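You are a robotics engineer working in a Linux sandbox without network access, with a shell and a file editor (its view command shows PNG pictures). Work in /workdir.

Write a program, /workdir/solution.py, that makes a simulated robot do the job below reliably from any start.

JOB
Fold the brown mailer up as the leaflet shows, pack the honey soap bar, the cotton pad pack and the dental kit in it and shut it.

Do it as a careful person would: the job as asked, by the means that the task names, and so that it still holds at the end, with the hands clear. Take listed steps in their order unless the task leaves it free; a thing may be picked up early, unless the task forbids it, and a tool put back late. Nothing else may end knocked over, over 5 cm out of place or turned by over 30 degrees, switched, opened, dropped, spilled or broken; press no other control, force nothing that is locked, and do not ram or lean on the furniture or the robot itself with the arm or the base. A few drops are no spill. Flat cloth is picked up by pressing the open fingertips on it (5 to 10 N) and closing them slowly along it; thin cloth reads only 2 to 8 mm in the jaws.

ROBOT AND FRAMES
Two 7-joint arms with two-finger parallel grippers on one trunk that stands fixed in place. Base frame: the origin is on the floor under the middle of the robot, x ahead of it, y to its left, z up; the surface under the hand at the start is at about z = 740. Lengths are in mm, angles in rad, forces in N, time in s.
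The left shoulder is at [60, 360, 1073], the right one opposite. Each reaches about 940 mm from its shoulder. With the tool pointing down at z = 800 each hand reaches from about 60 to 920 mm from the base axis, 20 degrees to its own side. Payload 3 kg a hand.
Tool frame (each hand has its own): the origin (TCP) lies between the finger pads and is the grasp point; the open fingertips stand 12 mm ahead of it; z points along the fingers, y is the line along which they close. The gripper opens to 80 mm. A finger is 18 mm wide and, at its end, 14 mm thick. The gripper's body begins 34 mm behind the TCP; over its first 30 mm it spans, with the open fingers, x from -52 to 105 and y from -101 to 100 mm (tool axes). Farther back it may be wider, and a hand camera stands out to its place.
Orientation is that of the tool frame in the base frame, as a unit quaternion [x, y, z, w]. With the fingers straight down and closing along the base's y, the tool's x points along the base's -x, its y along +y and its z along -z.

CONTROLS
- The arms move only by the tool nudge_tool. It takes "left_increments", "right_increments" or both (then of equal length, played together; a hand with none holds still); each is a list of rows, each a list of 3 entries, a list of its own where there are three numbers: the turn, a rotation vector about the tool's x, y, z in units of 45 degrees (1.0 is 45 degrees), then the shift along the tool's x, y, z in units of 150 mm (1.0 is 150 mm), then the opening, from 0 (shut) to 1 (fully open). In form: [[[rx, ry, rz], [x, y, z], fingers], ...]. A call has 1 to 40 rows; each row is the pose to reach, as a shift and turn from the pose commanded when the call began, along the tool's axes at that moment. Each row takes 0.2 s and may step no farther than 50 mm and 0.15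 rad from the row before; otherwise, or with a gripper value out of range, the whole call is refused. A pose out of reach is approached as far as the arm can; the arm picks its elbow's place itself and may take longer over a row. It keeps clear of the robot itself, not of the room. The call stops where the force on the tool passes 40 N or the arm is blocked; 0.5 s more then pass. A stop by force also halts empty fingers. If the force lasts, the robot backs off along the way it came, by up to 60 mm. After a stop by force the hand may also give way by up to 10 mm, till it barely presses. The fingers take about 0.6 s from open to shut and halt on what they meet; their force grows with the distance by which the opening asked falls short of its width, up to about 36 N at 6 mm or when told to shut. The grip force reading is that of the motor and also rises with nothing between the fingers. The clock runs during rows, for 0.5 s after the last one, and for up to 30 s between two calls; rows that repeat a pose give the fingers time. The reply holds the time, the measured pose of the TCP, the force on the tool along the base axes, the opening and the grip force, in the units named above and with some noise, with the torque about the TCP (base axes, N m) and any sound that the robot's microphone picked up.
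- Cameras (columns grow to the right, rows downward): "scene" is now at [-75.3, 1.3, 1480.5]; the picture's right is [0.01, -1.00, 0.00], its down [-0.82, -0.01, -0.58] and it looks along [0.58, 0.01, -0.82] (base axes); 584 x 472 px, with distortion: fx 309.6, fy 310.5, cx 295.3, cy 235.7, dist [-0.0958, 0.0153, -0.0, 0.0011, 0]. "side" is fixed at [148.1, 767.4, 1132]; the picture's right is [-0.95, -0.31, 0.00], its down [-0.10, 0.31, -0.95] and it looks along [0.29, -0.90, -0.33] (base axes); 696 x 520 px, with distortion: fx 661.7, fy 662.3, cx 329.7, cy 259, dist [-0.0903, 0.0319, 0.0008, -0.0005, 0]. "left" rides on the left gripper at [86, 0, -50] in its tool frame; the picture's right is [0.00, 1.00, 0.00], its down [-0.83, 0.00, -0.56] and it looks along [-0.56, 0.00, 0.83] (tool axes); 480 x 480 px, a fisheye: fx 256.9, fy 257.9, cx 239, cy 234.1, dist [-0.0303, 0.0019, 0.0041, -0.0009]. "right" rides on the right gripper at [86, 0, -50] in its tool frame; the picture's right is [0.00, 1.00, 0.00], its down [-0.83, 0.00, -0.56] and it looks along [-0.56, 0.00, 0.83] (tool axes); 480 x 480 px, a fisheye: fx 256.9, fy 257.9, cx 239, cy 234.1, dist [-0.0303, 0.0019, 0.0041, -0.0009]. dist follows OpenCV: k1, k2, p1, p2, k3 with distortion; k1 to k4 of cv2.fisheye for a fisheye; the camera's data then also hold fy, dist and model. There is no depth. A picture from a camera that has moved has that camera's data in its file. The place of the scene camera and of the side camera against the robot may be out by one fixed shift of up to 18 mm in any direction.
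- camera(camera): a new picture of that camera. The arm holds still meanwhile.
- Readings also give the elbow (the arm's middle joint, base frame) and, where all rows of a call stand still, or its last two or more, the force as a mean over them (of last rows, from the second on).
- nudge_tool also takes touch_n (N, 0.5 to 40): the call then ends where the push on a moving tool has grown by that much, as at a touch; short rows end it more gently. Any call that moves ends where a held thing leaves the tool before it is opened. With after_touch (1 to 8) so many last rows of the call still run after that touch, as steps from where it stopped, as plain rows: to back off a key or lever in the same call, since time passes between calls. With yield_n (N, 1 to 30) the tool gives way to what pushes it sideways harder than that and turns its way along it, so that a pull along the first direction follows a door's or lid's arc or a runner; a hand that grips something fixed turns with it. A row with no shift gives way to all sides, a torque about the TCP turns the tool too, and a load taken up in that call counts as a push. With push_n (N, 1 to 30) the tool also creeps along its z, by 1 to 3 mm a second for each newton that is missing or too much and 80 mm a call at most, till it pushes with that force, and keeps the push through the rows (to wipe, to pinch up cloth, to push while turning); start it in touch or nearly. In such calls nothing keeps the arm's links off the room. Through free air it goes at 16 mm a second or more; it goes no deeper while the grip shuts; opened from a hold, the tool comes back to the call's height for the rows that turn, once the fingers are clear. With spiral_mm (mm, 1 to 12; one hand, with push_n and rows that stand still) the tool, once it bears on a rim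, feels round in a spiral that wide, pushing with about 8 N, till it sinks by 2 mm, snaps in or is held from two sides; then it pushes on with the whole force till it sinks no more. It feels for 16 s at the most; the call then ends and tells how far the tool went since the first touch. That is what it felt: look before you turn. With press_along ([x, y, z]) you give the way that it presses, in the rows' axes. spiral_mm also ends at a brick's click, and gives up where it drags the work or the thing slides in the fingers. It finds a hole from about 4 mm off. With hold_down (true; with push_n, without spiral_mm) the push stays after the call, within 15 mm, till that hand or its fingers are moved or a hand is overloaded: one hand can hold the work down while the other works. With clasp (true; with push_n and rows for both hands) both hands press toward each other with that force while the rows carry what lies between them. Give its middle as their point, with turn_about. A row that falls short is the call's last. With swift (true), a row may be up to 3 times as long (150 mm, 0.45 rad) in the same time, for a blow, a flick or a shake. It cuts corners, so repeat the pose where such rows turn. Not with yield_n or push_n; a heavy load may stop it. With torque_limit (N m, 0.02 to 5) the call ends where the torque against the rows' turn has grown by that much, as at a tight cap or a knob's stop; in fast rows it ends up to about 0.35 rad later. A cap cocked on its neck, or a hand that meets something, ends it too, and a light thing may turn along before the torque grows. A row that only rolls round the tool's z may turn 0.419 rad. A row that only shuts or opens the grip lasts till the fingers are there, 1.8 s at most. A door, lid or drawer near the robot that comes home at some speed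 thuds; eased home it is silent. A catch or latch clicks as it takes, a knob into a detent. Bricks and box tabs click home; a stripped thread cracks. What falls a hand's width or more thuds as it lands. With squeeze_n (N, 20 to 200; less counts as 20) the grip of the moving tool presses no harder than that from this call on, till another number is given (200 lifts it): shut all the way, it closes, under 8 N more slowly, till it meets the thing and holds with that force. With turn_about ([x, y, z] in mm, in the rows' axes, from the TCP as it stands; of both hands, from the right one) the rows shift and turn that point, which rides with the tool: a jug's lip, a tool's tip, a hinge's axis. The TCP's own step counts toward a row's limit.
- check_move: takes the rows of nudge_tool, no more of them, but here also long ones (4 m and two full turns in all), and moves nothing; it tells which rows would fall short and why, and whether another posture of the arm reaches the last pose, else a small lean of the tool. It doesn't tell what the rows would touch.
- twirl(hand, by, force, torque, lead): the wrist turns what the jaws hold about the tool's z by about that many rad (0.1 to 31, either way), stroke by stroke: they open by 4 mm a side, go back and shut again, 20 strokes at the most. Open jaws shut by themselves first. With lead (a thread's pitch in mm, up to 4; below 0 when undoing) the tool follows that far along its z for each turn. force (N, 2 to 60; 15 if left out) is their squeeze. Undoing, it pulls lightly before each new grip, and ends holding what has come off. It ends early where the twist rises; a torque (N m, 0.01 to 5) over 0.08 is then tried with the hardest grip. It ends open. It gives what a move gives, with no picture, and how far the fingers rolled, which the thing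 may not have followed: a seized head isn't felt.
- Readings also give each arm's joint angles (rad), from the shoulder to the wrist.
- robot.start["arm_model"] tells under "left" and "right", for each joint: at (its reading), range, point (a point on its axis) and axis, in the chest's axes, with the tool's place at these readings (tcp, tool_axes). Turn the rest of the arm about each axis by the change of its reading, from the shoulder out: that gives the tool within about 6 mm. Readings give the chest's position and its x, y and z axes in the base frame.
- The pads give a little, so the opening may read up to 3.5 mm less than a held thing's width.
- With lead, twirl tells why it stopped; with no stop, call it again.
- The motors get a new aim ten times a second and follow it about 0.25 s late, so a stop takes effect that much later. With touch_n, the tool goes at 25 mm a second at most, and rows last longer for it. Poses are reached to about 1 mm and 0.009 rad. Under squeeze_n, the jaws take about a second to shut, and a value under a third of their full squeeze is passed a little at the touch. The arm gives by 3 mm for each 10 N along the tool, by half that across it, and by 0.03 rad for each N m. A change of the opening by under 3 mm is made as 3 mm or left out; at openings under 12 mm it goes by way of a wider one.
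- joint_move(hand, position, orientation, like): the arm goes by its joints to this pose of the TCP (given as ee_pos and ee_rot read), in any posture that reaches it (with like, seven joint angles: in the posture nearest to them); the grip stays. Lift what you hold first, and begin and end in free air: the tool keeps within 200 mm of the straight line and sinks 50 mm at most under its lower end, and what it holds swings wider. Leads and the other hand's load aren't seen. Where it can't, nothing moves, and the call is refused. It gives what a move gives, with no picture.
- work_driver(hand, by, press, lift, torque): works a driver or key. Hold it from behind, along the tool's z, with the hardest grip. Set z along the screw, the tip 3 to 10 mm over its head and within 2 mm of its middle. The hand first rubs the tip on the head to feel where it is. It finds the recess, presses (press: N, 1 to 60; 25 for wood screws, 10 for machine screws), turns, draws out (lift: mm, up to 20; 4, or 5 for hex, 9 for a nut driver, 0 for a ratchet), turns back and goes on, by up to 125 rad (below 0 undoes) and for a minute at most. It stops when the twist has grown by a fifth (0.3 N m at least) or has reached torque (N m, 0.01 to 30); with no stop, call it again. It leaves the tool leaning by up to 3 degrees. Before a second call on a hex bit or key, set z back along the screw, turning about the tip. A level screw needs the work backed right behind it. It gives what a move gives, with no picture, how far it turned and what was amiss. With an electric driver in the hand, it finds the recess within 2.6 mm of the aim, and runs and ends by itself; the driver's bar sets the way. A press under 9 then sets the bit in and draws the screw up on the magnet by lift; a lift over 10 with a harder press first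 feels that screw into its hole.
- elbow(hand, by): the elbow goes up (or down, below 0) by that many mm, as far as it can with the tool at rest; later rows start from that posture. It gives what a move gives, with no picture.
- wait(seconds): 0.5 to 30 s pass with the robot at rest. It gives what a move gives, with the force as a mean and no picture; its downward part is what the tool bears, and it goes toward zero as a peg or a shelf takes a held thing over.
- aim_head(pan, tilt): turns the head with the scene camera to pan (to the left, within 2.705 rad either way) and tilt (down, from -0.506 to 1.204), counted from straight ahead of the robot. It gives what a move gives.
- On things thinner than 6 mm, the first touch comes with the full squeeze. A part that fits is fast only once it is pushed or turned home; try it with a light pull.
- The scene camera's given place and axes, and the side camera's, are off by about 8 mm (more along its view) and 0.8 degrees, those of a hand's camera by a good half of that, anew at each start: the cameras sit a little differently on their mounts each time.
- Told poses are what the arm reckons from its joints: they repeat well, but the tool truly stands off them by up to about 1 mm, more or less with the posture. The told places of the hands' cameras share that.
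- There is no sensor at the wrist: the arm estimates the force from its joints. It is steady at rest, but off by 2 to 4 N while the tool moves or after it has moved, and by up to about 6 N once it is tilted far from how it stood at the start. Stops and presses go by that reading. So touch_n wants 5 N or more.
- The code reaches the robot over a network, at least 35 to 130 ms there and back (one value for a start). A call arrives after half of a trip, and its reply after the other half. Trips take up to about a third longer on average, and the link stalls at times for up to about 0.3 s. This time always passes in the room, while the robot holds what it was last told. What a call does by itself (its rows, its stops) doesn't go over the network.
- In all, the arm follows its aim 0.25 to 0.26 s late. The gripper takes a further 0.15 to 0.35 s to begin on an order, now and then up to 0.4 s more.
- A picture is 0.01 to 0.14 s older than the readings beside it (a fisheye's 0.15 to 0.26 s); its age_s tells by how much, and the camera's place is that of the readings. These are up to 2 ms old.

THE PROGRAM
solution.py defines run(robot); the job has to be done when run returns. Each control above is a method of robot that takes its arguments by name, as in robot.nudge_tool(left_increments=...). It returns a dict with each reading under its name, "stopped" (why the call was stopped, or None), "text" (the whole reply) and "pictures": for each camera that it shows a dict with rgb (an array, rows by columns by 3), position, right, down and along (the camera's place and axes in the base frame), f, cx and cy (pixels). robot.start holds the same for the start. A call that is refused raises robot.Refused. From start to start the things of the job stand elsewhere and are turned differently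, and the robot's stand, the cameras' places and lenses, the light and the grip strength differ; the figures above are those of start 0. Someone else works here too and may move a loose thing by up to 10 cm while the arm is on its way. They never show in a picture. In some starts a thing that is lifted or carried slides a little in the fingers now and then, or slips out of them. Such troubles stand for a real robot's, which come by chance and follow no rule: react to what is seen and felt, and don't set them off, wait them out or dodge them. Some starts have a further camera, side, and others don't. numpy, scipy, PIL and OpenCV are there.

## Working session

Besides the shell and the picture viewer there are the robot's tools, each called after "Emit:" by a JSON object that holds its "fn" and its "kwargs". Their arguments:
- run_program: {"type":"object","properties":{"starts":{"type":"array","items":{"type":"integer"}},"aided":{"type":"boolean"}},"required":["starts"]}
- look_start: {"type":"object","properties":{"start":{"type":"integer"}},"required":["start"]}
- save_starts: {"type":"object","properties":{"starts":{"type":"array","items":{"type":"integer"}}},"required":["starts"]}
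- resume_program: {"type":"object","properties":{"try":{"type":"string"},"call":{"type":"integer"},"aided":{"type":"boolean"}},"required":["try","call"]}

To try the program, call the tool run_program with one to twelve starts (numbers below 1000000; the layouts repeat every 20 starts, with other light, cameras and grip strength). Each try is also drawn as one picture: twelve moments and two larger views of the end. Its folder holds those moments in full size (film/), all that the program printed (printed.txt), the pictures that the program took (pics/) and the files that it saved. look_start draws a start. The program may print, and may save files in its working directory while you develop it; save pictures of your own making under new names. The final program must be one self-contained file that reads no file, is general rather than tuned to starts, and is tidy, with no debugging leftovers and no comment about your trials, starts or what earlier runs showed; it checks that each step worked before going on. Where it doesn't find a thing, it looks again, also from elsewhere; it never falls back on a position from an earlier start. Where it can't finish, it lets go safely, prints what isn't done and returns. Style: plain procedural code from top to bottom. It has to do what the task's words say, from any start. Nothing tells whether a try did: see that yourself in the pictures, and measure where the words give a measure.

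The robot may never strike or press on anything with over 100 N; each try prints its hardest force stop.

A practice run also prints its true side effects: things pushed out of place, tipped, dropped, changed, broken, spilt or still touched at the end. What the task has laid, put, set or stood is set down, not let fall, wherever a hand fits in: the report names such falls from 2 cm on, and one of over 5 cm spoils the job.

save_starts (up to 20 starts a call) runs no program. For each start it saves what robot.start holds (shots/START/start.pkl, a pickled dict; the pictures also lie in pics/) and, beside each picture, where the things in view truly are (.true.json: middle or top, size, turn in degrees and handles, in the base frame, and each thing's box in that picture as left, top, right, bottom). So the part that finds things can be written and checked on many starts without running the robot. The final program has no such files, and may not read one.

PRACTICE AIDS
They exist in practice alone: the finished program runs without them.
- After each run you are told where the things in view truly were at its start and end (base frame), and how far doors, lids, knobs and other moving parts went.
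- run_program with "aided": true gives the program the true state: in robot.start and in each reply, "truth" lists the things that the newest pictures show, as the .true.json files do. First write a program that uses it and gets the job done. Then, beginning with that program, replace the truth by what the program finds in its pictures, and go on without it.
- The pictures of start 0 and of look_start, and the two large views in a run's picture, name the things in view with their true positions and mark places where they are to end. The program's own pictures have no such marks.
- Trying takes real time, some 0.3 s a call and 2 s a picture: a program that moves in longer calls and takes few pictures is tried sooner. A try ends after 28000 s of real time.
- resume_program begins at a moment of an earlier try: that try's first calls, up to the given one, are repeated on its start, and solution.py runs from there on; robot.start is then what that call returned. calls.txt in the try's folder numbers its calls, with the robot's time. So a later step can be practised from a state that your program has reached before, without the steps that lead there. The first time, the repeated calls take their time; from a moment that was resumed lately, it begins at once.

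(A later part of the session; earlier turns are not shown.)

View /workdir/pics/leaf0.png

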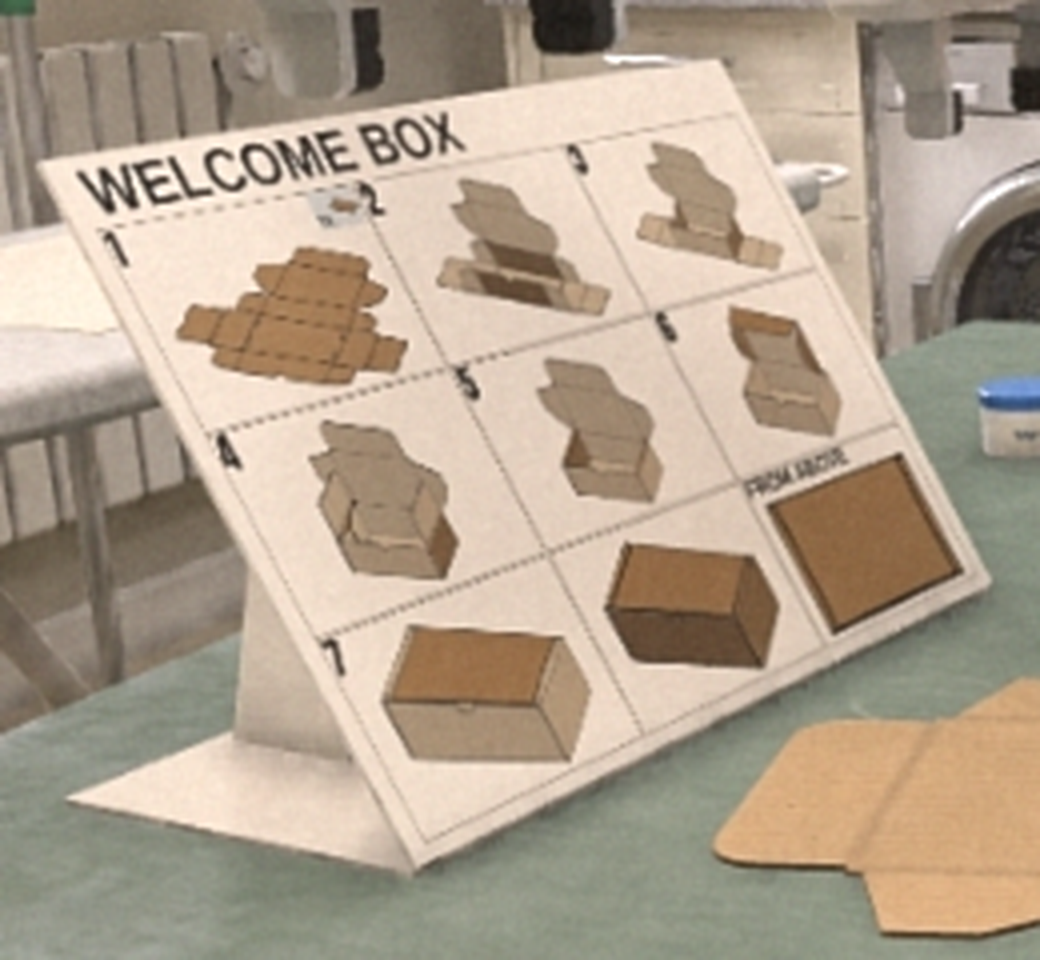

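```bash
cd /workdir; cat > dev/lib0.py <<'E'
import numpy as np, cv2, time, pickle
from scipy.spatial.transform import Rotation as Rot
np.set_printoptions(precision=1, suppress=True, linewidth=200)
HANDS=('left','right')
S={}
def init(robot):
    S['robot']=robot; S['last']=robot.start; S['cmd']={}; S['grip']={}
    for h in HANDS:
        S['cmd'][h]=measured(h); S['grip'][h]=robot.start[h+'_gripper_width']
def measured(h):
    r=S['last']; return np.array(r[h+'_ee_pos'],float), Rot.from_quat(r[h+'_ee_rot']).as_matrix()
def unit(v):
    v=np.asarray(v,float); return v/np.linalg.norm(v)
def frame(z,x):
    z=unit(z); x=np.asarray(x,float); x=unit(x-z*(x@z)); return np.column_stack([x,np.cross(z,x),z])
def rz(a): return Rot.from_rotvec([0,0,np.radians(a)]).as_matrix()
def rx(a): return Rot.from_rotvec([np.radians(a),0,0]).as_matrix()
def ry(a): return Rot.from_rotvec([0,np.radians(a),0]).as_matrix()
DOWN=frame([0,0,-1],[-1,0,0])
def go(step=45,turn=0.14,**kw):
    """left=[(p,R,grip),...], right=[...] equal length"""
    ways={h:kw.pop(h) for h in HANDS if h in kw}
    ways={h:(w if isinstance(w,list) else [w]) for h,w in ways.items()}
    n=max(len(w) for w in ways.values())
    cur={h:(*S['cmd'][h],S['grip'][h]) for h in ways}
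    rows={h:[] for h in ways}
    for i in range(n):
        nxt={}
        for h,w in ways.items():
            t=tuple(w[min(i,len(w)-1)])+(None,None)
            nxt[h]=tuple(cur[h][k] if t[k] is None else t[k] for k in range(3))
        rv={h:Rot.from_matrix(cur[h][1].T@nxt[h][1]).as_rotvec() for h in ways}
        m=max(1,*[int(np.ceil(max(np.linalg.norm(nxt[h][0]-cur[h][0])/step,np.linalg.norm(rv[h])/turn)-1e-6)) for h in ways])
        for h in ways:
            for k in range(1,m+1):
                s=k/m
                rows[h].append((cur[h][0]+(np.asarray(nxt[h][0],float)-cur[h][0])*s,cur[h][1]@Rot.from_rotvec(rv[h]*s).as_matrix(),cur[h][2]+(nxt[h][2]-cur[h][2])*s))
            cur[h]=rows[h][-1]
    N=len(next(iter(rows.values())))
    for a in range(0,N,40):
        args={}
        for h in ways:
            p0,R0=S['cmd'][h]
            args[h+'_increments']=[[list(map(float,Rot.from_matrix(R0.T@R).as_rotvec()/(np.pi/4))),list(map(float,R0.T@(p-p0)/150)),float(np.clip(g/80,0,1))] for p,R,g in rows[h][a:a+40]]
        r=S['last']=S['robot'].nudge_tool(**args,**kw)
        for h in ways:
            p,R,g=rows[h][min(a+40,N)-1]
            S['grip'][h]=g
            S['cmd'][h]=measured(h) if (r['stopped'] or 'push_n' in kw or 'yield_n' in kw) else (p,R)
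        if r['stopped']:
            print('STOP',r['stopped']); break
    return r
def show(tag=''):
    r=S['last']
    print(tag,'t=%.1f'%r['clock'],*[f"| {h[0]} {np.array(r[h+'_ee_pos'])} err {measured(h)[0]-S['cmd'][h][0]} {np.degrees(Rot.from_matrix(measured(h)[1].T@S['cmd'][h][1]).magnitude()):.1f}d F {np.array(r[h+'_wrist_force'])} w {r[h+'_gripper_width']} g {r[h+'_grip_force']}" for h in HANDS])
E
cat dev/lib0.py > solution.py; cat >> solution.py <<'E'
def run(robot):
    init(robot)
    print([k for k in robot.start])
    r=go(right=(np.array([640,-200,960.]),frame([0.7,0,-0.7],[-1,0,0])))
    print(r['text']); print(list(r), list(r.get('pictures',{})))
    r=go(right=(np.array([620,-200,980.]),frame([0.35,0,-0.9],[-1,0,0])))
    r=robot.camera(camera='right'); print(r['text']); print(list(r)); print(r.get('truth'))
    for p in ([470,-190,900],[470,-340,850],[430,-40,850],[640,-150,870]):
        go(right=(np.array(p,float),frame([-0.3,0,-0.9],[-1,0,0]))); show()
        robot.camera(camera='right')
    go(right=(np.array([480,-60,1000.]),frame([0,1,-0.0],[0,0,1]),30),left=(np.array([480,256,1082.]),DOWN)); show()
    robot.camera(camera='scene'); robot.camera(camera='side')
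    go(right=(np.array([480,-200,1000.]),DOWN,30),left=(np.array([250,480,1000.]),rz(18)@DOWN,30)); show()
    robot.camera(camera='side')
    go(left=(np.array([250,480,1000.]),rz(108)@DOWN,30)); show()
    robot.camera(camera='side')
    go(left=(np.array([250,480,1000.]),rz(108)@DOWN,0)); show()
    robot.camera(camera='side')
    go(left=(np.array([340,180,900.]),rz(108)@DOWN,0)); show()
    robot.camera(camera='side')
    go(left=(np.array([340,180,900.]),rz(18)@DOWN,0)); show()
    robot.camera(camera='side')
E
```

```text
(no output)
```

Emit:
{"fn": "run_program", "kwargs": {"starts": [0], "aided": true}}

```text
start 0: the program ran to its end; ended at 30 s after 24 calls; force stops 0; side effects: none; picture: runs/002_start0/film.png
truly, at the start (base frame, mm): brown mailer middle [403.0, -194.0, 741.0], turned -76.0 degrees; honey soap bar middle [544.0, 147.0, 753.0], turned 45.0 degrees; brown mailer inside top [407.0, -193.0, 743.0], turned -76.0 degrees; cotton pad pack middle [496.0, 215.0, 752.0], turned 38.0 degrees; dental kit middle [453.0, 276.0, 752.0], turned 32.0 degrees; brown mailer lid middle [576.0, -150.0, 741.0], turned to -0.0 degrees (shut 90.0, open 0.0); brown mailer right lid wing middle [604.0, -258.0, 741.0], turned to 0.0 degrees (shut 90.0, open 0.0); brown mailer tuck flap middle [658.0, -129.0, 741.0], turned to -0.0 degrees (shut 90.0, open 0.0); brown mailer back wall middle [491.0, -172.0, 741.0], turned to -0.0 degrees (shut 90.0, open 0.0); mailer leaflet middle [835.0, -217.0, 873.0], turned -96.0 degrees; brown mailer right back ear middle [519.0, -289.0, 741.0], turned to 0.0 degrees (shut 90.0, open 0.0); brown mailer left lid wing middle [549.0, -43.0, 741.0], turned to 0.0 degrees (shut 90.0, open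 0.0); brown mailer left back ear middle [459.0, -56.0, 741.0], turned to 0.0 degrees (shut 90.0, open 0.0); welcome goods tray middle [500.0, 209.0, 744.0], turned 35.0 degrees; brown mailer right outer wall middle [436.0, -321.0, 741.0], turned to -0.0 degrees (shut 90.0, open 0.0); brown mailer right wall top middle [444.0, -356.0, 741.0], turned to 0.0 degrees (shut 90.0, open 0.0)
truly, at the end (base frame, mm): brown mailer middle [403.0, -194.0, 741.0], turned -76.0 degrees; honey soap bar middle [544.0, 147.0, 753.0], turned 45.0 degrees; brown mailer inside top [407.0, -193.0, 743.0], turned -76.0 degrees; cotton pad pack middle [496.0, 215.0, 752.0], turned 38.0 degrees; dental kit middle [453.0, 276.0, 752.0], turned 32.0 degrees; brown mailer back wall middle [491.0, -172.0, 741.0], turned to -0.0 degrees (shut 90.0, open 0.0); brown mailer right back ear middle [519.0, -289.0, 741.0], turned to 0.0 degrees (shut 90.0, open 0.0); brown mailer lid middle [576.0, -150.0, 741.0], turned to -0.0 degrees (shut 90.0, open 0.0); brown mailer right outer wall middle [436.0, -321.0, 741.0], turned to -0.0 degrees (shut 90.0, open 0.0); brown mailer right lid wing middle [604.0, -258.0, 741.0], turned to 0.0 degrees (shut 90.0, open 0.0); brown mailer left back ear middle [459.0, -56.0, 741.0], turned to 0.0 degrees (shut 90.0, open 0.0); brown mailer right wall top middle [444.0, -356.0, 741.0], turned to 0.0 degrees (shut 90.0, open 0.0); brown mailer front wall middle [316.0, -217.0, 741.0], turned to 0.0 degrees (shut 90.0, open 0.0); brown mailer left lid wing middle [549.0, -43.0, 741.0], turned to 0.0 degrees (shut 90.0, open 0.0); brown mailer left outer wall middle [371.0, -68.0, 741.0], turned to -0.0 degrees (shut 90.0, open 0.0); brown mailer right front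 ear middle [347.0, -333.0, 741.0], turned to -0.0 degrees (shut 90.0, open 0.0)
truly, parts that move: brown mailer lid turns from 90 (shut) to 0 (open) degrees: -0 at the start, -0 to -0 on the way, -0 at the end; brown mailer right lid wing turns from 90 (shut) to 0 (open) degrees: 0 at the start, 0 to 0 on the way, 0 at the end; brown mailer tuck flap turns from 90 (shut) to 0 (open) degrees: -0 at the start, -0 to -0 on the way, -0 at the end; brown mailer back wall turns from 90 (shut) to 0 (open) degrees: -0 at the start, -0 to -0 on the way, -0 at the end; brown mailer right back ear turns from 90 (shut) to 0 (open) degrees: 0 at the start, 0 to 0 on the way, 0 at the end; brown mailer left lid wing turns from 90 (shut) to 0 (open) degrees: 0 at the start, 0 to 0 on the way, 0 at the end; brown mailer left back ear turns from 90 (shut) to 0 (open) degrees: 0 at the start, 0 to 0 on the way, 0 at the end; brown mailer right outer wall turns from 90 (shut) to 0 (open) degrees: -0 at the start, -0 to -0 on the way, -0 at the end
me': 'brown mailer left back ear', 'centre': [459.0, -56.0, 741.0], 'handles': [[451.0, -37.0, 741.0]], 'moves': 'turns', 'axis': [0.97, 0.25, 0.0], 'pivot': [468.0, -80.0, 741.0], 'now': 0.0, 'shut_open': [90.0, 0.0]}, {'name': 'brown mailer right outer wall', 'centre': [436.0, -321.0, 741.0], 'moves': 'turns', 'axis': [-0.97, -0.25, 0.0], 'pivot': [428.0, -290.0, 741.0], 'now': -0.0, 'shut_open': [90.0, 0.0]}, {'name': 'brown mailer right wall top', 'centre': [444.0, -356.0, 741.0], 'moves': 'turns', 'axis': [-0.97, -0.25, 0.0], 'pivot': [444.0, -353.0, 741.0], 'now': 0.0, 'shut_open': [90.0, 0.0]}, {'name': 'welcome goods tray', 'centre': [500.0, 209.0, 744.0], 'size': [160.0, 250.0, 8.0], 'yaw': 35.0, 'tilt': 0, 'foot_top_z': [740.0, 748.0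]}]
 t=5.2 | l [ 521.4  256.4 1082.1] err [ 0.1  0.  -0.1] 0.0d F [-0.6 -0.1 -0.5] w 79.9 g 0.2 | r [ 469.7 -189.6  900.6] err [-0.3  0.4  0.6] 0.1d F [ 1.2  0.9 -0.3] w 79.9 g 0.1
 t=7.4 | l [ 521.4  256.3 1082.2] err [ 0.1 -0.1  0. ] 0.0d F [-0.7 -1.3 -0.7] w 79.9 g 0.1 | r [ 469.9 -340.3  849.9] err [-0.1 -0.3 -0.1] 0.2d F [0.  0.9 1.8] w 79.9 g 0.1
 t=10.2 | l [ 521.3  256.4 1082.2] err [0. 0. 0.] 0.0d F [-0.9 -0.4 -0.7] w 79.9 g 0.1 | r [430.2 -42.1 849.9] err [ 0.2 -2.1 -0.1] 0.2d F [0.1 1.4 0.7] w 79.9 g 0.2
 t=12.9 | l [ 521.3  256.4 1082.2] err [0. 0. 0.] 0.0d F [ 0.3 -1.3  0. ] w 79.9 g 0.2 | r [ 639.9 -149.9  870.5] err [-0.1  0.1  0.5] 0.1d F [0.4 1.2 0.6] w 79.9 g 0.1
 t=16.7 | l [ 479.9  255.8 1081.6] err [-0.1 -0.2 -0.4] 0.0d F [-1.6 -1.9  2.7] w 79.9 g 0.0 | r [479.8 -59.8 999.5] err [-0.2  0.2 -0.5] 0.2d F [ 0.2 -0.5  2.8] w 30.2 g 0.0
 t=21.3 | l [ 255.   475.4 1001. ] err [ 5.  -4.6  1. ] 0.4d F [-2.1 -3.6  1.4] w 30.0 g 0.1 | r [ 479.9 -200.5  999.6] err [-0.1 -0.5 -0.4] 0.3d F [ 2.3  0.7 -0.1] w 30.2 g 0.0
 t=24.4 | l [ 254.7  475.  1000.9] err [ 4.7 -5.   0.9] 0.2d F [-1.  -5.4  0.9] w 30.0 g 0.1 | r [ 479.8 -200.4  999.6] err [-0.2 -0.4 -0.4] 0.3d F [2.4 0.4 0. ] w 30.2 g 0.1
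 t=25.6 | l [ 254.8  475.1 1000.9] err [ 4.8 -4.9  0.9] 0.2d F [-1.  -5.4  0.9] w 0.0 g 27.9 | r [ 479.8 -200.4  999.6] err [-0.2 -0.4 -0.4] 0.3d F [2.2 0.8 0. ] w 30.2 g 0.0
 t=26.6 | l [258.  466.5 999.4] err [-82.  286.5  99.4] 0.2d F [-2.7 -4.9  2.5] w 0.0 g 28.1 | r [ 480.2 -200.6  999.7] err [ 0.2 -0.6 -0.3] 0.3d F [ 1.  -0.6  0.5] w 30.2 g 0.1
 t=29.5 | l [258.4 467.5 999.1] err [-81.6 287.5  99.1] 10.5d F [-2.7 -2.7  3.6] w 0.0 g 28.5 | r [ 480.3 -200.2  999.7] err [ 0.3 -0.2 -0.3] 0.3d F [1.5 1.6 1. ] w 30.2 g 0.0
```

```bash
cd /workdir; ls runs runs/002_start0 runs/002_start0/*/; cut -c1-400 runs/002_start0/printed.txt | head -50; cut -c1-200 runs/002_start0/calls.txt
```

```text
runs:
002_start0

runs/002_start0:
calls.txt
film
film.png
pics
printed.txt
solution.py

runs/002_start0/film/:
00_0s.png
01_5s.png
02_5s.png
03_10s.png
04_17s.png
05_17s.png
06_17s.png
07_17s.png
08_24s.png
09_30s.png
10_30s.png
11_30s.png

runs/002_start0/pics/:
000_left.json
000_left.png
000_right.json
000_right.png
000_scene.json
000_scene.png
000_side.json
000_side.png
003_right.json
003_right.png
006_right.json
006_right.png
008_right.json
008_right.png
011_right.json
011_right.png
013_right.json
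013_right.png
016_scene.json
016_scene.png
017_side.json
017_side.png
019_side.json
019_side.png
022_side.json
022_side.png
024_side.json
024_side.png
026_side.json
026_side.png
029_side.json
029_side.png
['stopped', 'text', 'clock', 'left_ee_pos', 'left_ee_rot', 'left_wrist_force', 'left_torque', 'left_gripper_width', 'left_grip_force', 'left_joint angles', 'left_elbow', 'right_ee_pos', 'right_ee_rot', 'right_wrist_force', 'right_torque', 'right_gripper_width', 'right_grip_force', 'right_joint angles', 'right_elbow', 'chest position', 'chest axes', 'head pan, tilt', 'truth', 'pictures', 'arm_model
clock: 2.1
left_ee_pos: [521.3, 256.5, 1082.2]
left_ee_rot: [0.0, 1.0, 0.0, 0.001]
left_wrist_force: [-0.5, 0.2, -0.8]
left_torque: [0.12, -0.11, 0.39]
left_gripper_width: 79.9
left_grip_force: 0.0
left_joint angles: [0.103, -0.234, 0.112, 2.3, 0.03, 1.073, 0.197]
left_elbow: [66.2, 350.0, 1399.0]
right_ee_pos: [639.6, -199.5, 960.6]
right_ee_rot: [0.002, 0.923, 0.001, 0.384]
right_wrist_force: [2.7, -1.8, 1.0]
right_torque: [0.1, 0.38, 0.42]
right_gripper_width: 79.9
right_grip_force: 0.1
right_joint angles: [0.393, 0.227, -0.225, 2.176, -1.929, 0.093, 2.093]
right_elbow: [205.1, -320.0, 1363.2]
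right joints allow a turn about the tool's z of: [0.0, -6.283]
chest position: [-0.1, 0.1, 1073.0]
chest axes: [[1.0, 0.0, 0.0001], [0.0, 1.0, -0.0002], [-0.0001, 0.0002, 1.0]]
head pan, tilt: [0.014, 0.956]
['stopped', 'text', 'clock', 'left_ee_pos', 'left_ee_rot', 'left_wrist_force', 'left_torque', 'left_gripper_width', 'left_grip_force', 'left_joint angles', 'left_elbow', 'right_ee_pos', 'right_ee_rot', 'right_wrist_force', 'right_torque', 'right_gripper_width', 'right_grip_force', 'right_joint angles', 'right_elbow', "right joints allow a turn about the tool's z of", 'chest position', 'chest axes'
taken
['stopped', 'text', 'taken', 'truth', 'pictures']
[{'name': 'brown mailer', 'centre': [403.0, -194.0, 741.0], 'size': [196.0, 115.0, 3.0], 'yaw': -76.0, 'tilt': 0, 'foot_top_z': [740.0, 743.0]}, {'name': 'honey soap bar', 'centre': [544.0, 147.0, 753.0], 'size': [66.0, 44.0, 18.0], 'yaw': 45.0, 'tilt': 0, 'foot_top_z': [744.0, 762.0]}, {'name': 'brown mailer inside', 'top': [407.0, -193.0, 743.0], 'size': [152.0, 88.0], 'yaw': -76.0}, {'name': 'c
 t=5.2 | l [ 521.4  256.4 1082.1] err [ 0.1  0.  -0.1] 0.0d F [-0.6 -0.1 -0.5] w 79.9 g 0.2 | r [ 469.7 -189.6  900.6] err [-0.3  0.4  0.6] 0.1d F [ 1.2  0.9 -0.3] w 79.9 g 0.1
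 t=7.4 | l [ 521.4  256.3 1082.2] err [ 0.1 -0.1  0. ] 0.0d F [-0.7 -1.3 -0.7] w 79.9 g 0.1 | r [ 469.9 -340.3  849.9] err [-0.1 -0.3 -0.1] 0.2d F [0.  0.9 1.8] w 79.9 g 0.1
 t=10.2 | l [ 521.3  256.4 1082.2] err [0. 0. 0.] 0.0d F [-0.9 -0.4 -0.7] w 79.9 g 0.1 | r [430.2 -42.1 849.9] err [ 0.2 -2.1 -0.1] 0.2d F [0.1 1.4 0.7] w 79.9 g 0.2
 t=12.9 | l [ 521.3  256.4 1082.2] err [0. 0. 0.] 0.0d F [ 0.3 -1.3  0. ] w 79.9 g 0.2 | r [ 639.9 -149.9  870.5] err [-0.1  0.1  0.5] 0.1d F [0.4 1.2 0.6] w 79.9 g 0.1
 t=16.7 | l [ 479.9  255.8 1081.6] err [-0.1 -0.2 -0.4] 0.0d F [-1.6 -1.9  2.7] w 79.9 g 0.0 | r [479.8 -59.8 999.5] err [-0.2  0.2 -0.5] 0.2d F [ 0.2 -0.5  2.8] w 30.2 g 0.0
 t=21.3 | l [ 255.   475.4 1001. ] err [ 5.  -4.6  1. ] 0.4d F [-2.1 -3.6  1.4] w 30.0 g 0.1 | r [ 479.9 -200.5  999.6] err [-0.1 -0.5 -0.4] 0.3d F [ 2.3  0.7 -0.1] w 30.2 g 0.0
 t=24.4 | l [ 254.7  475.  1000.9] err [ 4.7 -5.   0.9] 0.2d F [-1.  -5.4  0.9] w 30.0 g 0.1 | r [ 479.8 -200.4  999.6] err [-0.2 -0.4 -0.4] 0.3d F [2.4 0.4 0. ] w 30.2 g 0.1
 t=25.6 | l [ 254.8  475.1 1000.9] err [ 4.8 -4.9  0.9] 0.2d F [-1.  -5.4  0.9] w 0.0 g 27.9 | r [ 479.8 -200.4  999.6] err [-0.2 -0.4 -0.4] 0.3d F [2.2 0.8 0. ] w 30.2 g 0.0
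 t=26.6 | l [258.  466.5 999.4] err [-82.  286.5  99.4] 0.2d F [-2.7 -4.9  2.5] w 0.0 g 28.1 | r [ 480.2 -200.6  999.7] err [ 0.2 -0.6 -0.3] 0.3d F [ 1.  -0.6  0.5] w 30.2 g 0.1
 t=29.5 | l [258.4 467.5 999.1] err [-81.6 287.5  99.1] 10.5d F [-2.7 -2.7  3.6] w 0.0 g 28.5 | r [ 480.3 -200.2  999.7] err [ 0.3 -0.2 -0.3] 0.3d F [1.5 1.6 1. ] w 30.2 g 0.0
1 2.1 s nudge_tool
2 3.5 s nudge_tool
3 3.6 s camera
4 5.2 s nudge_tool
5 5.3 s camera
6 7.4 s nudge_tool
7 7.5 s camera
8 10.2 s nudge_tool
9 10.3 s camera
10 12.9 s nudge_tool
11 12.9 s camera
12 16.7 s nudge_tool
13 16.8 s camera
14 16.8 s camera
15 21.3 s nudge_tool
16 21.4 s camera
17 24.4 s nudge_tool
18 24.4 s camera
19 25.6 s nudge_tool
20 25.7 s camera
21 26.6 s nudge_tool
22 26.7 s camera
23 29.5 s nudge_tool
24 29.6 s camera
```

View /workdir/runs/002_start0/film.png

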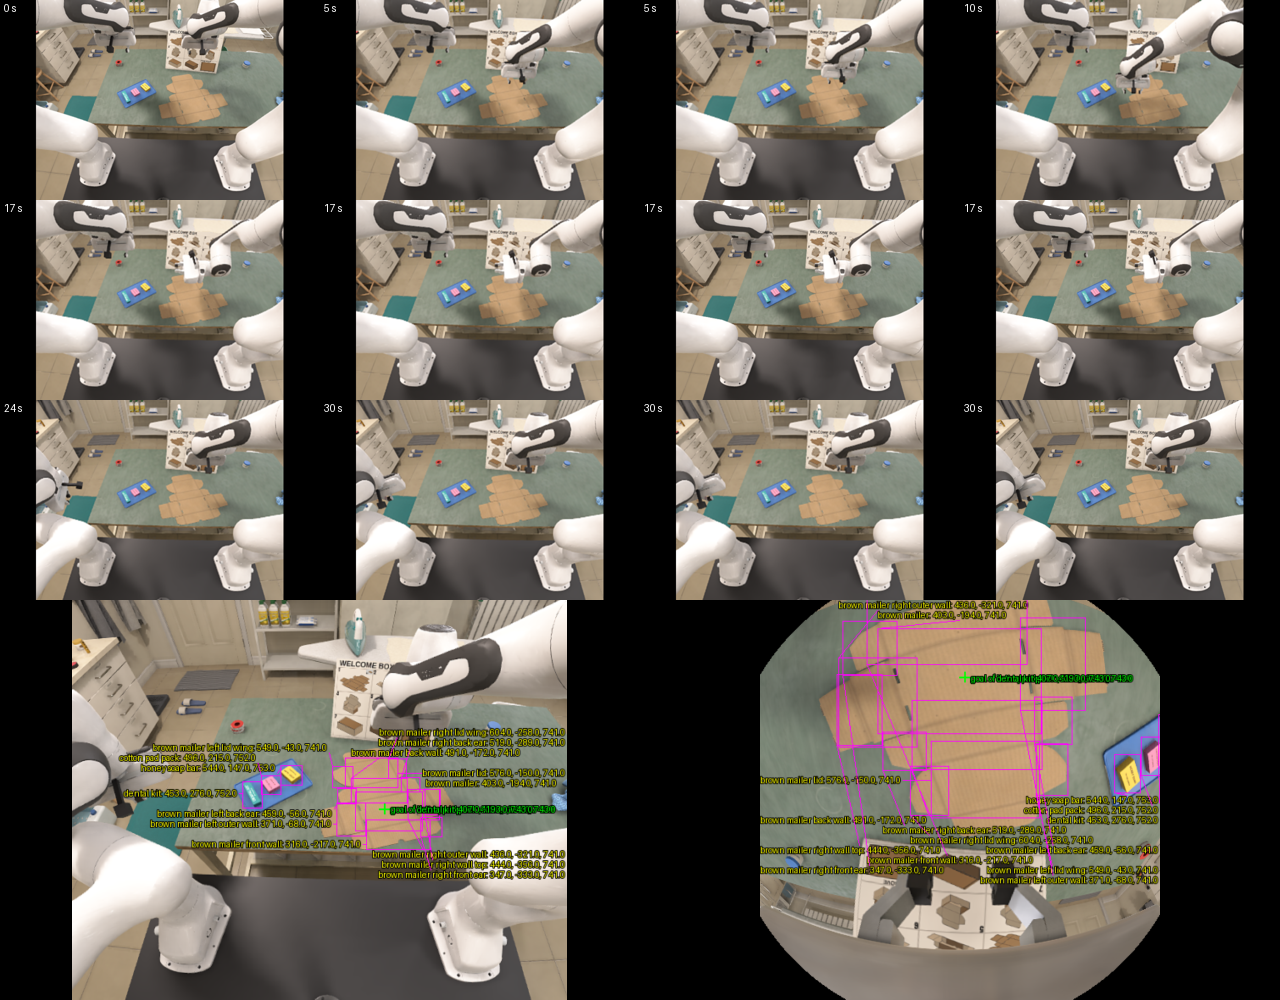

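```bash
cd /workdir; cat > dev/cam.py <<'E'
import numpy as np, cv2, json
def load(path):
    c=json.load(open(path.replace('.png','.json'))); c['rgb']=cv2.imread(path)[:,:,::-1].copy(); return c
def project(c,P):
    P=np.asarray(P,float); d=P-np.array(c['position']); x=d@np.array(c['right']); y=d@np.array(c['down']); z=d@np.array(c['along'])
    k=c.get('dist',[0]*5)
    if c.get('model')=='fisheye':
        r=np.hypot(x,y)+1e-9; t=np.arctan2(r,z); td=t*(1+k[0]*t**2+k[1]*t**4+k[2]*t**6+k[3]*t**8); u=x/r*td; v=y/r*td
    else:
        a=x/z;b=y/z;r2=a*a+b*b; g=1+k[0]*r2+k[1]*r2*r2+k[4]*r2**3
        u=a*g+2*k[2]*a*b+k[3]*(r2+2*a*a); v=b*g+k[2]*(r2+2*b*b)+2*k[3]*a*b
    return np.stack([c['cx']+c['f']*u,c['cy']+c.get('fy',c['f'])*v],-1)
def rect(c,o,ex,ey,xr,yr,s):
    X,Y=np.meshgrid(np.arange(xr[0],xr[1],1/s),np.arange(yr[1],yr[0],-1/s))
    uv=project(c,np.array(o)+X[...,None]*np.array(ex)+Y[...,None]*np.array(ey)).astype(np.float32)
    return cv2.remap(c['rgb'],uv[...,0],uv[...,1],cv2.INTER_CUBIC)
def grid(im,xr,yr,s,st=20):
    o=im.copy()
    for x in range(int(np.ceil(xr[0]/st))*st,xr[1],st):
        cv2.line(o,(int((x-xr[0])*s),0),(int((x-xr[0])*s),o.shape[0]),(0,0,255),1)
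    for y in range(int(np.ceil(yr[0]/st))*st,yr[1],st):
        cv2.line(o,(0,int((yr[1]-y)*s)),(o.shape[1],int((yr[1]-y)*s)),(0,0,255),1)
    im=cv2.addWeighted(im,.8,o,.2,0)
    for x in range(int(np.ceil(xr[0]/st))*st,xr[1],st): cv2.putText(im,str(x),(int((x-xr[0])*s),12),0,.35,(255,255,0),1)
    for y in range(int(np.ceil(yr[0]/st))*st,yr[1],st): cv2.putText(im,str(y),(0,int((yr[1]-y)*s)),0,.35,(255,255,0),1)
    return im
def save(p,im): cv2.imwrite(p,np.ascontiguousarray(im[:,:,::-1]))
E
cat > dev/mont.py <<'E'
import sys,glob
from PIL import Image, ImageDraw
def mont(files,out,cols=3,crop=None,scale=1):
    ims=[Image.open(f).convert('RGB') for f in files]
    if crop: ims=[i.crop(crop) for i in ims]
    ims=[i.resize((int(i.width*scale),int(i.height*scale)),Image.LANCZOS) for i in ims]
    w=max(i.width for i in ims);h=max(i.height for i in ims)
    W=Image.new('RGB',(w*cols,h*((len(ims)+cols-1)//cols)))
    for k,i in enumerate(ims):
        ImageDraw.Draw(i).text((3,3),files[k].split('/')[-1],fill=(255,0,0)); W.paste(i,(k%cols*w,k//cols*h))
    W.save(out)
if __name__=='__main__':
    mont(sys.argv[3:],sys.argv[1],int(sys.argv[2]))
E
cd dev; python3 -c "
from cam import *
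a=np.radians(-75.7); ex=[np.cos(a),np.sin(a),0]; ey=[-np.sin(a),np.cos(a),0]; o=[403,-194,743]
ims=[]
for n,xr,yr in (('008',(0,260),(-140,140)),('013',(-150,150),(40,320))):
    c=load(f'../runs/002_start0/pics/{n}_right.png'); ims.append(grid(rect(c,o,ex,ey,xr,yr,3),xr,yr,3))
save('../pics/r.png',np.hstack(ims))
"; cd ../runs/002_start0/pics; python3 ../../../dev/mont.py /workdir/pics/m.png 3 003_right.png 006_right.png 017_side.png 019_side.png 022_side.png 029_side.png
```

```text
(no output)
```

View /workdir/pics/r.png

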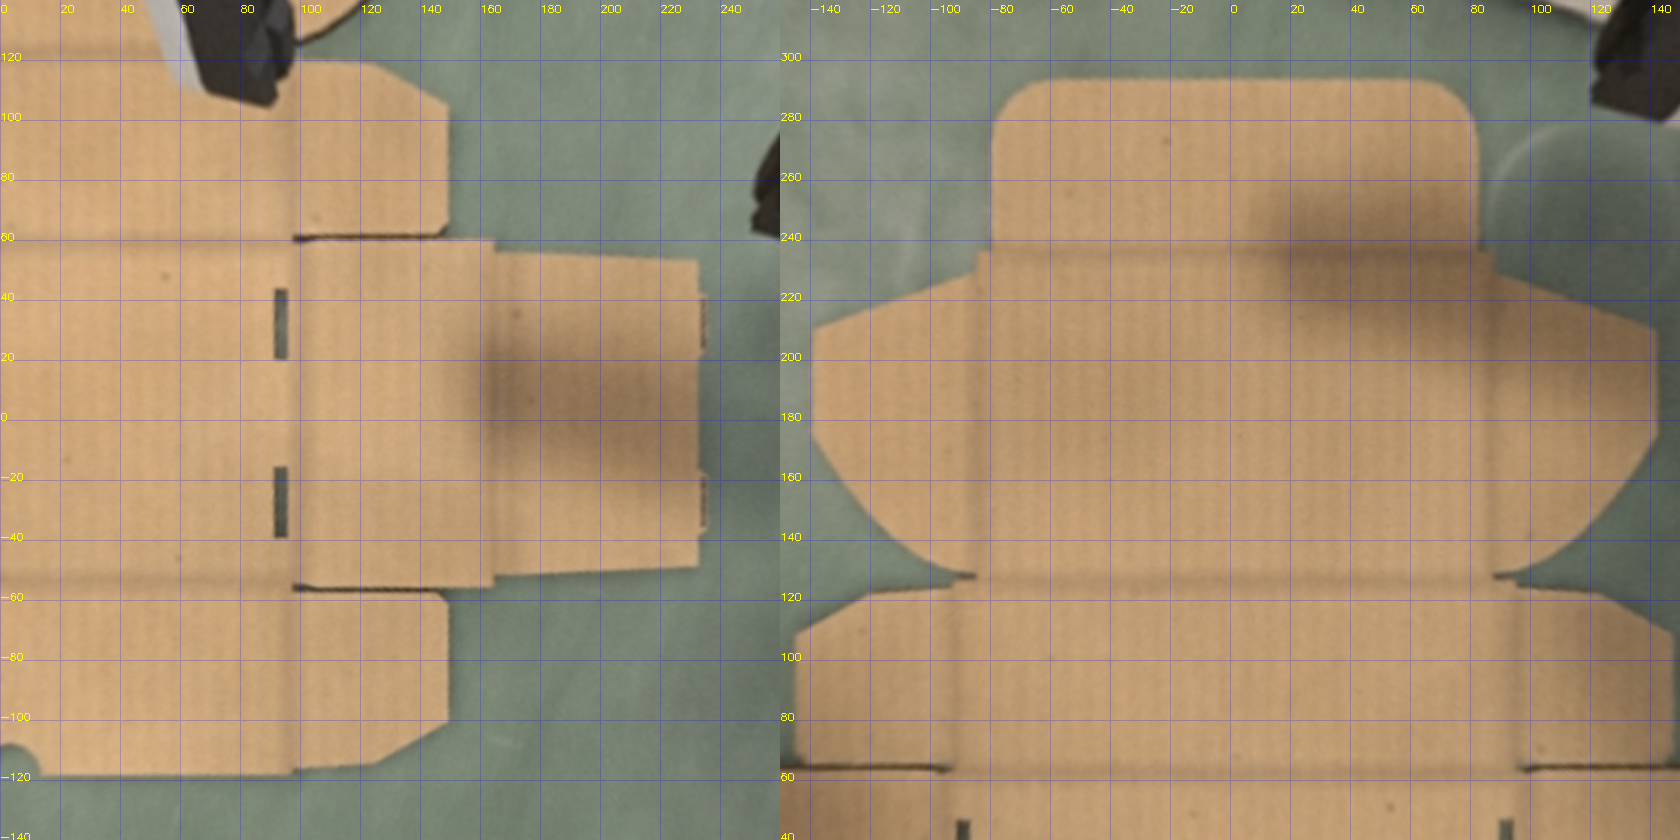

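View /workdir/pics/m.png

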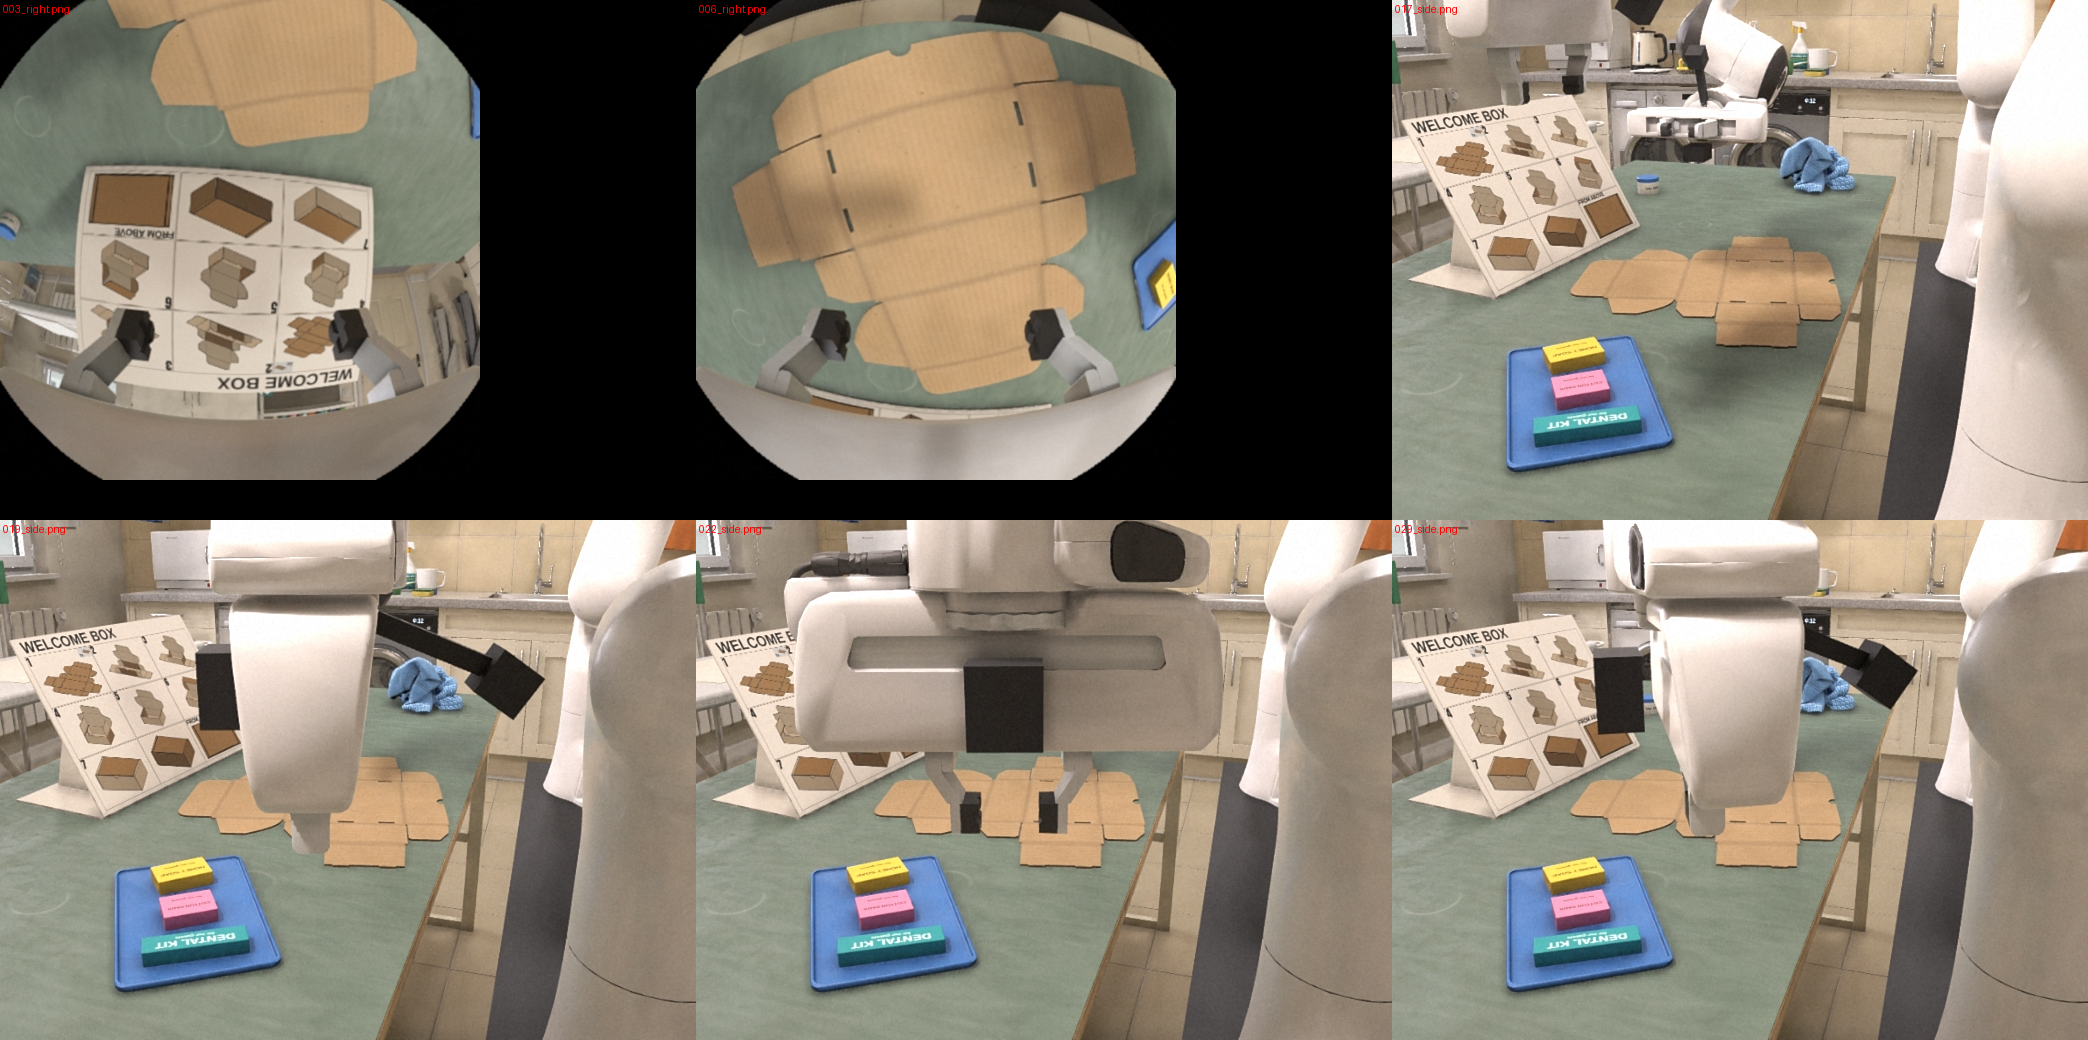

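```bash
cd /workdir/dev; python3 -c "
from cam import *
from lib0 import *
ims=[]
for n,a,ax in (('019',18,0),('022',108,1),('024',108,1)):
    R=rz(a)@DOWN
    c=load(f'../runs/002_start0/pics/{n}_side.png'); xr=(-120,125) if n!='024' else (-50,50); yr=(-30,140)
    ex=R[:,ax]*np.sign(R[:,ax]@np.array(c['right']))
    print(ex, R[:,ax])
    ims.append(grid(rect(c,[254.8,475.1,1001],ex,[0,0,1],xr,yr,3),xr,yr,3,10))
save('../pics/r.png',np.hstack(ims))
c=load('../runs/002_start0/pics/003_right.png')
a=np.radians(-96); ex=np.array([np.cos(a),np.sin(a),0]); ey=np.array([-np.sin(a),np.cos(a),0])
up=ey*np.cos(1.05)+np.array([0,0,np.sin(1.05)])
save('../pics/l.png',rect(c,[830,-217,873],ex,up,(-230,230),(-170,170),2.5))
"
```

```text
[-1.  -0.3  0. ] [-1.  -0.3  0. ]
[-1.  -0.3  0. ] [-1.  -0.3  0. ]
[-1.  -0.3  0. ] [-1.  -0.3  0. ]
```

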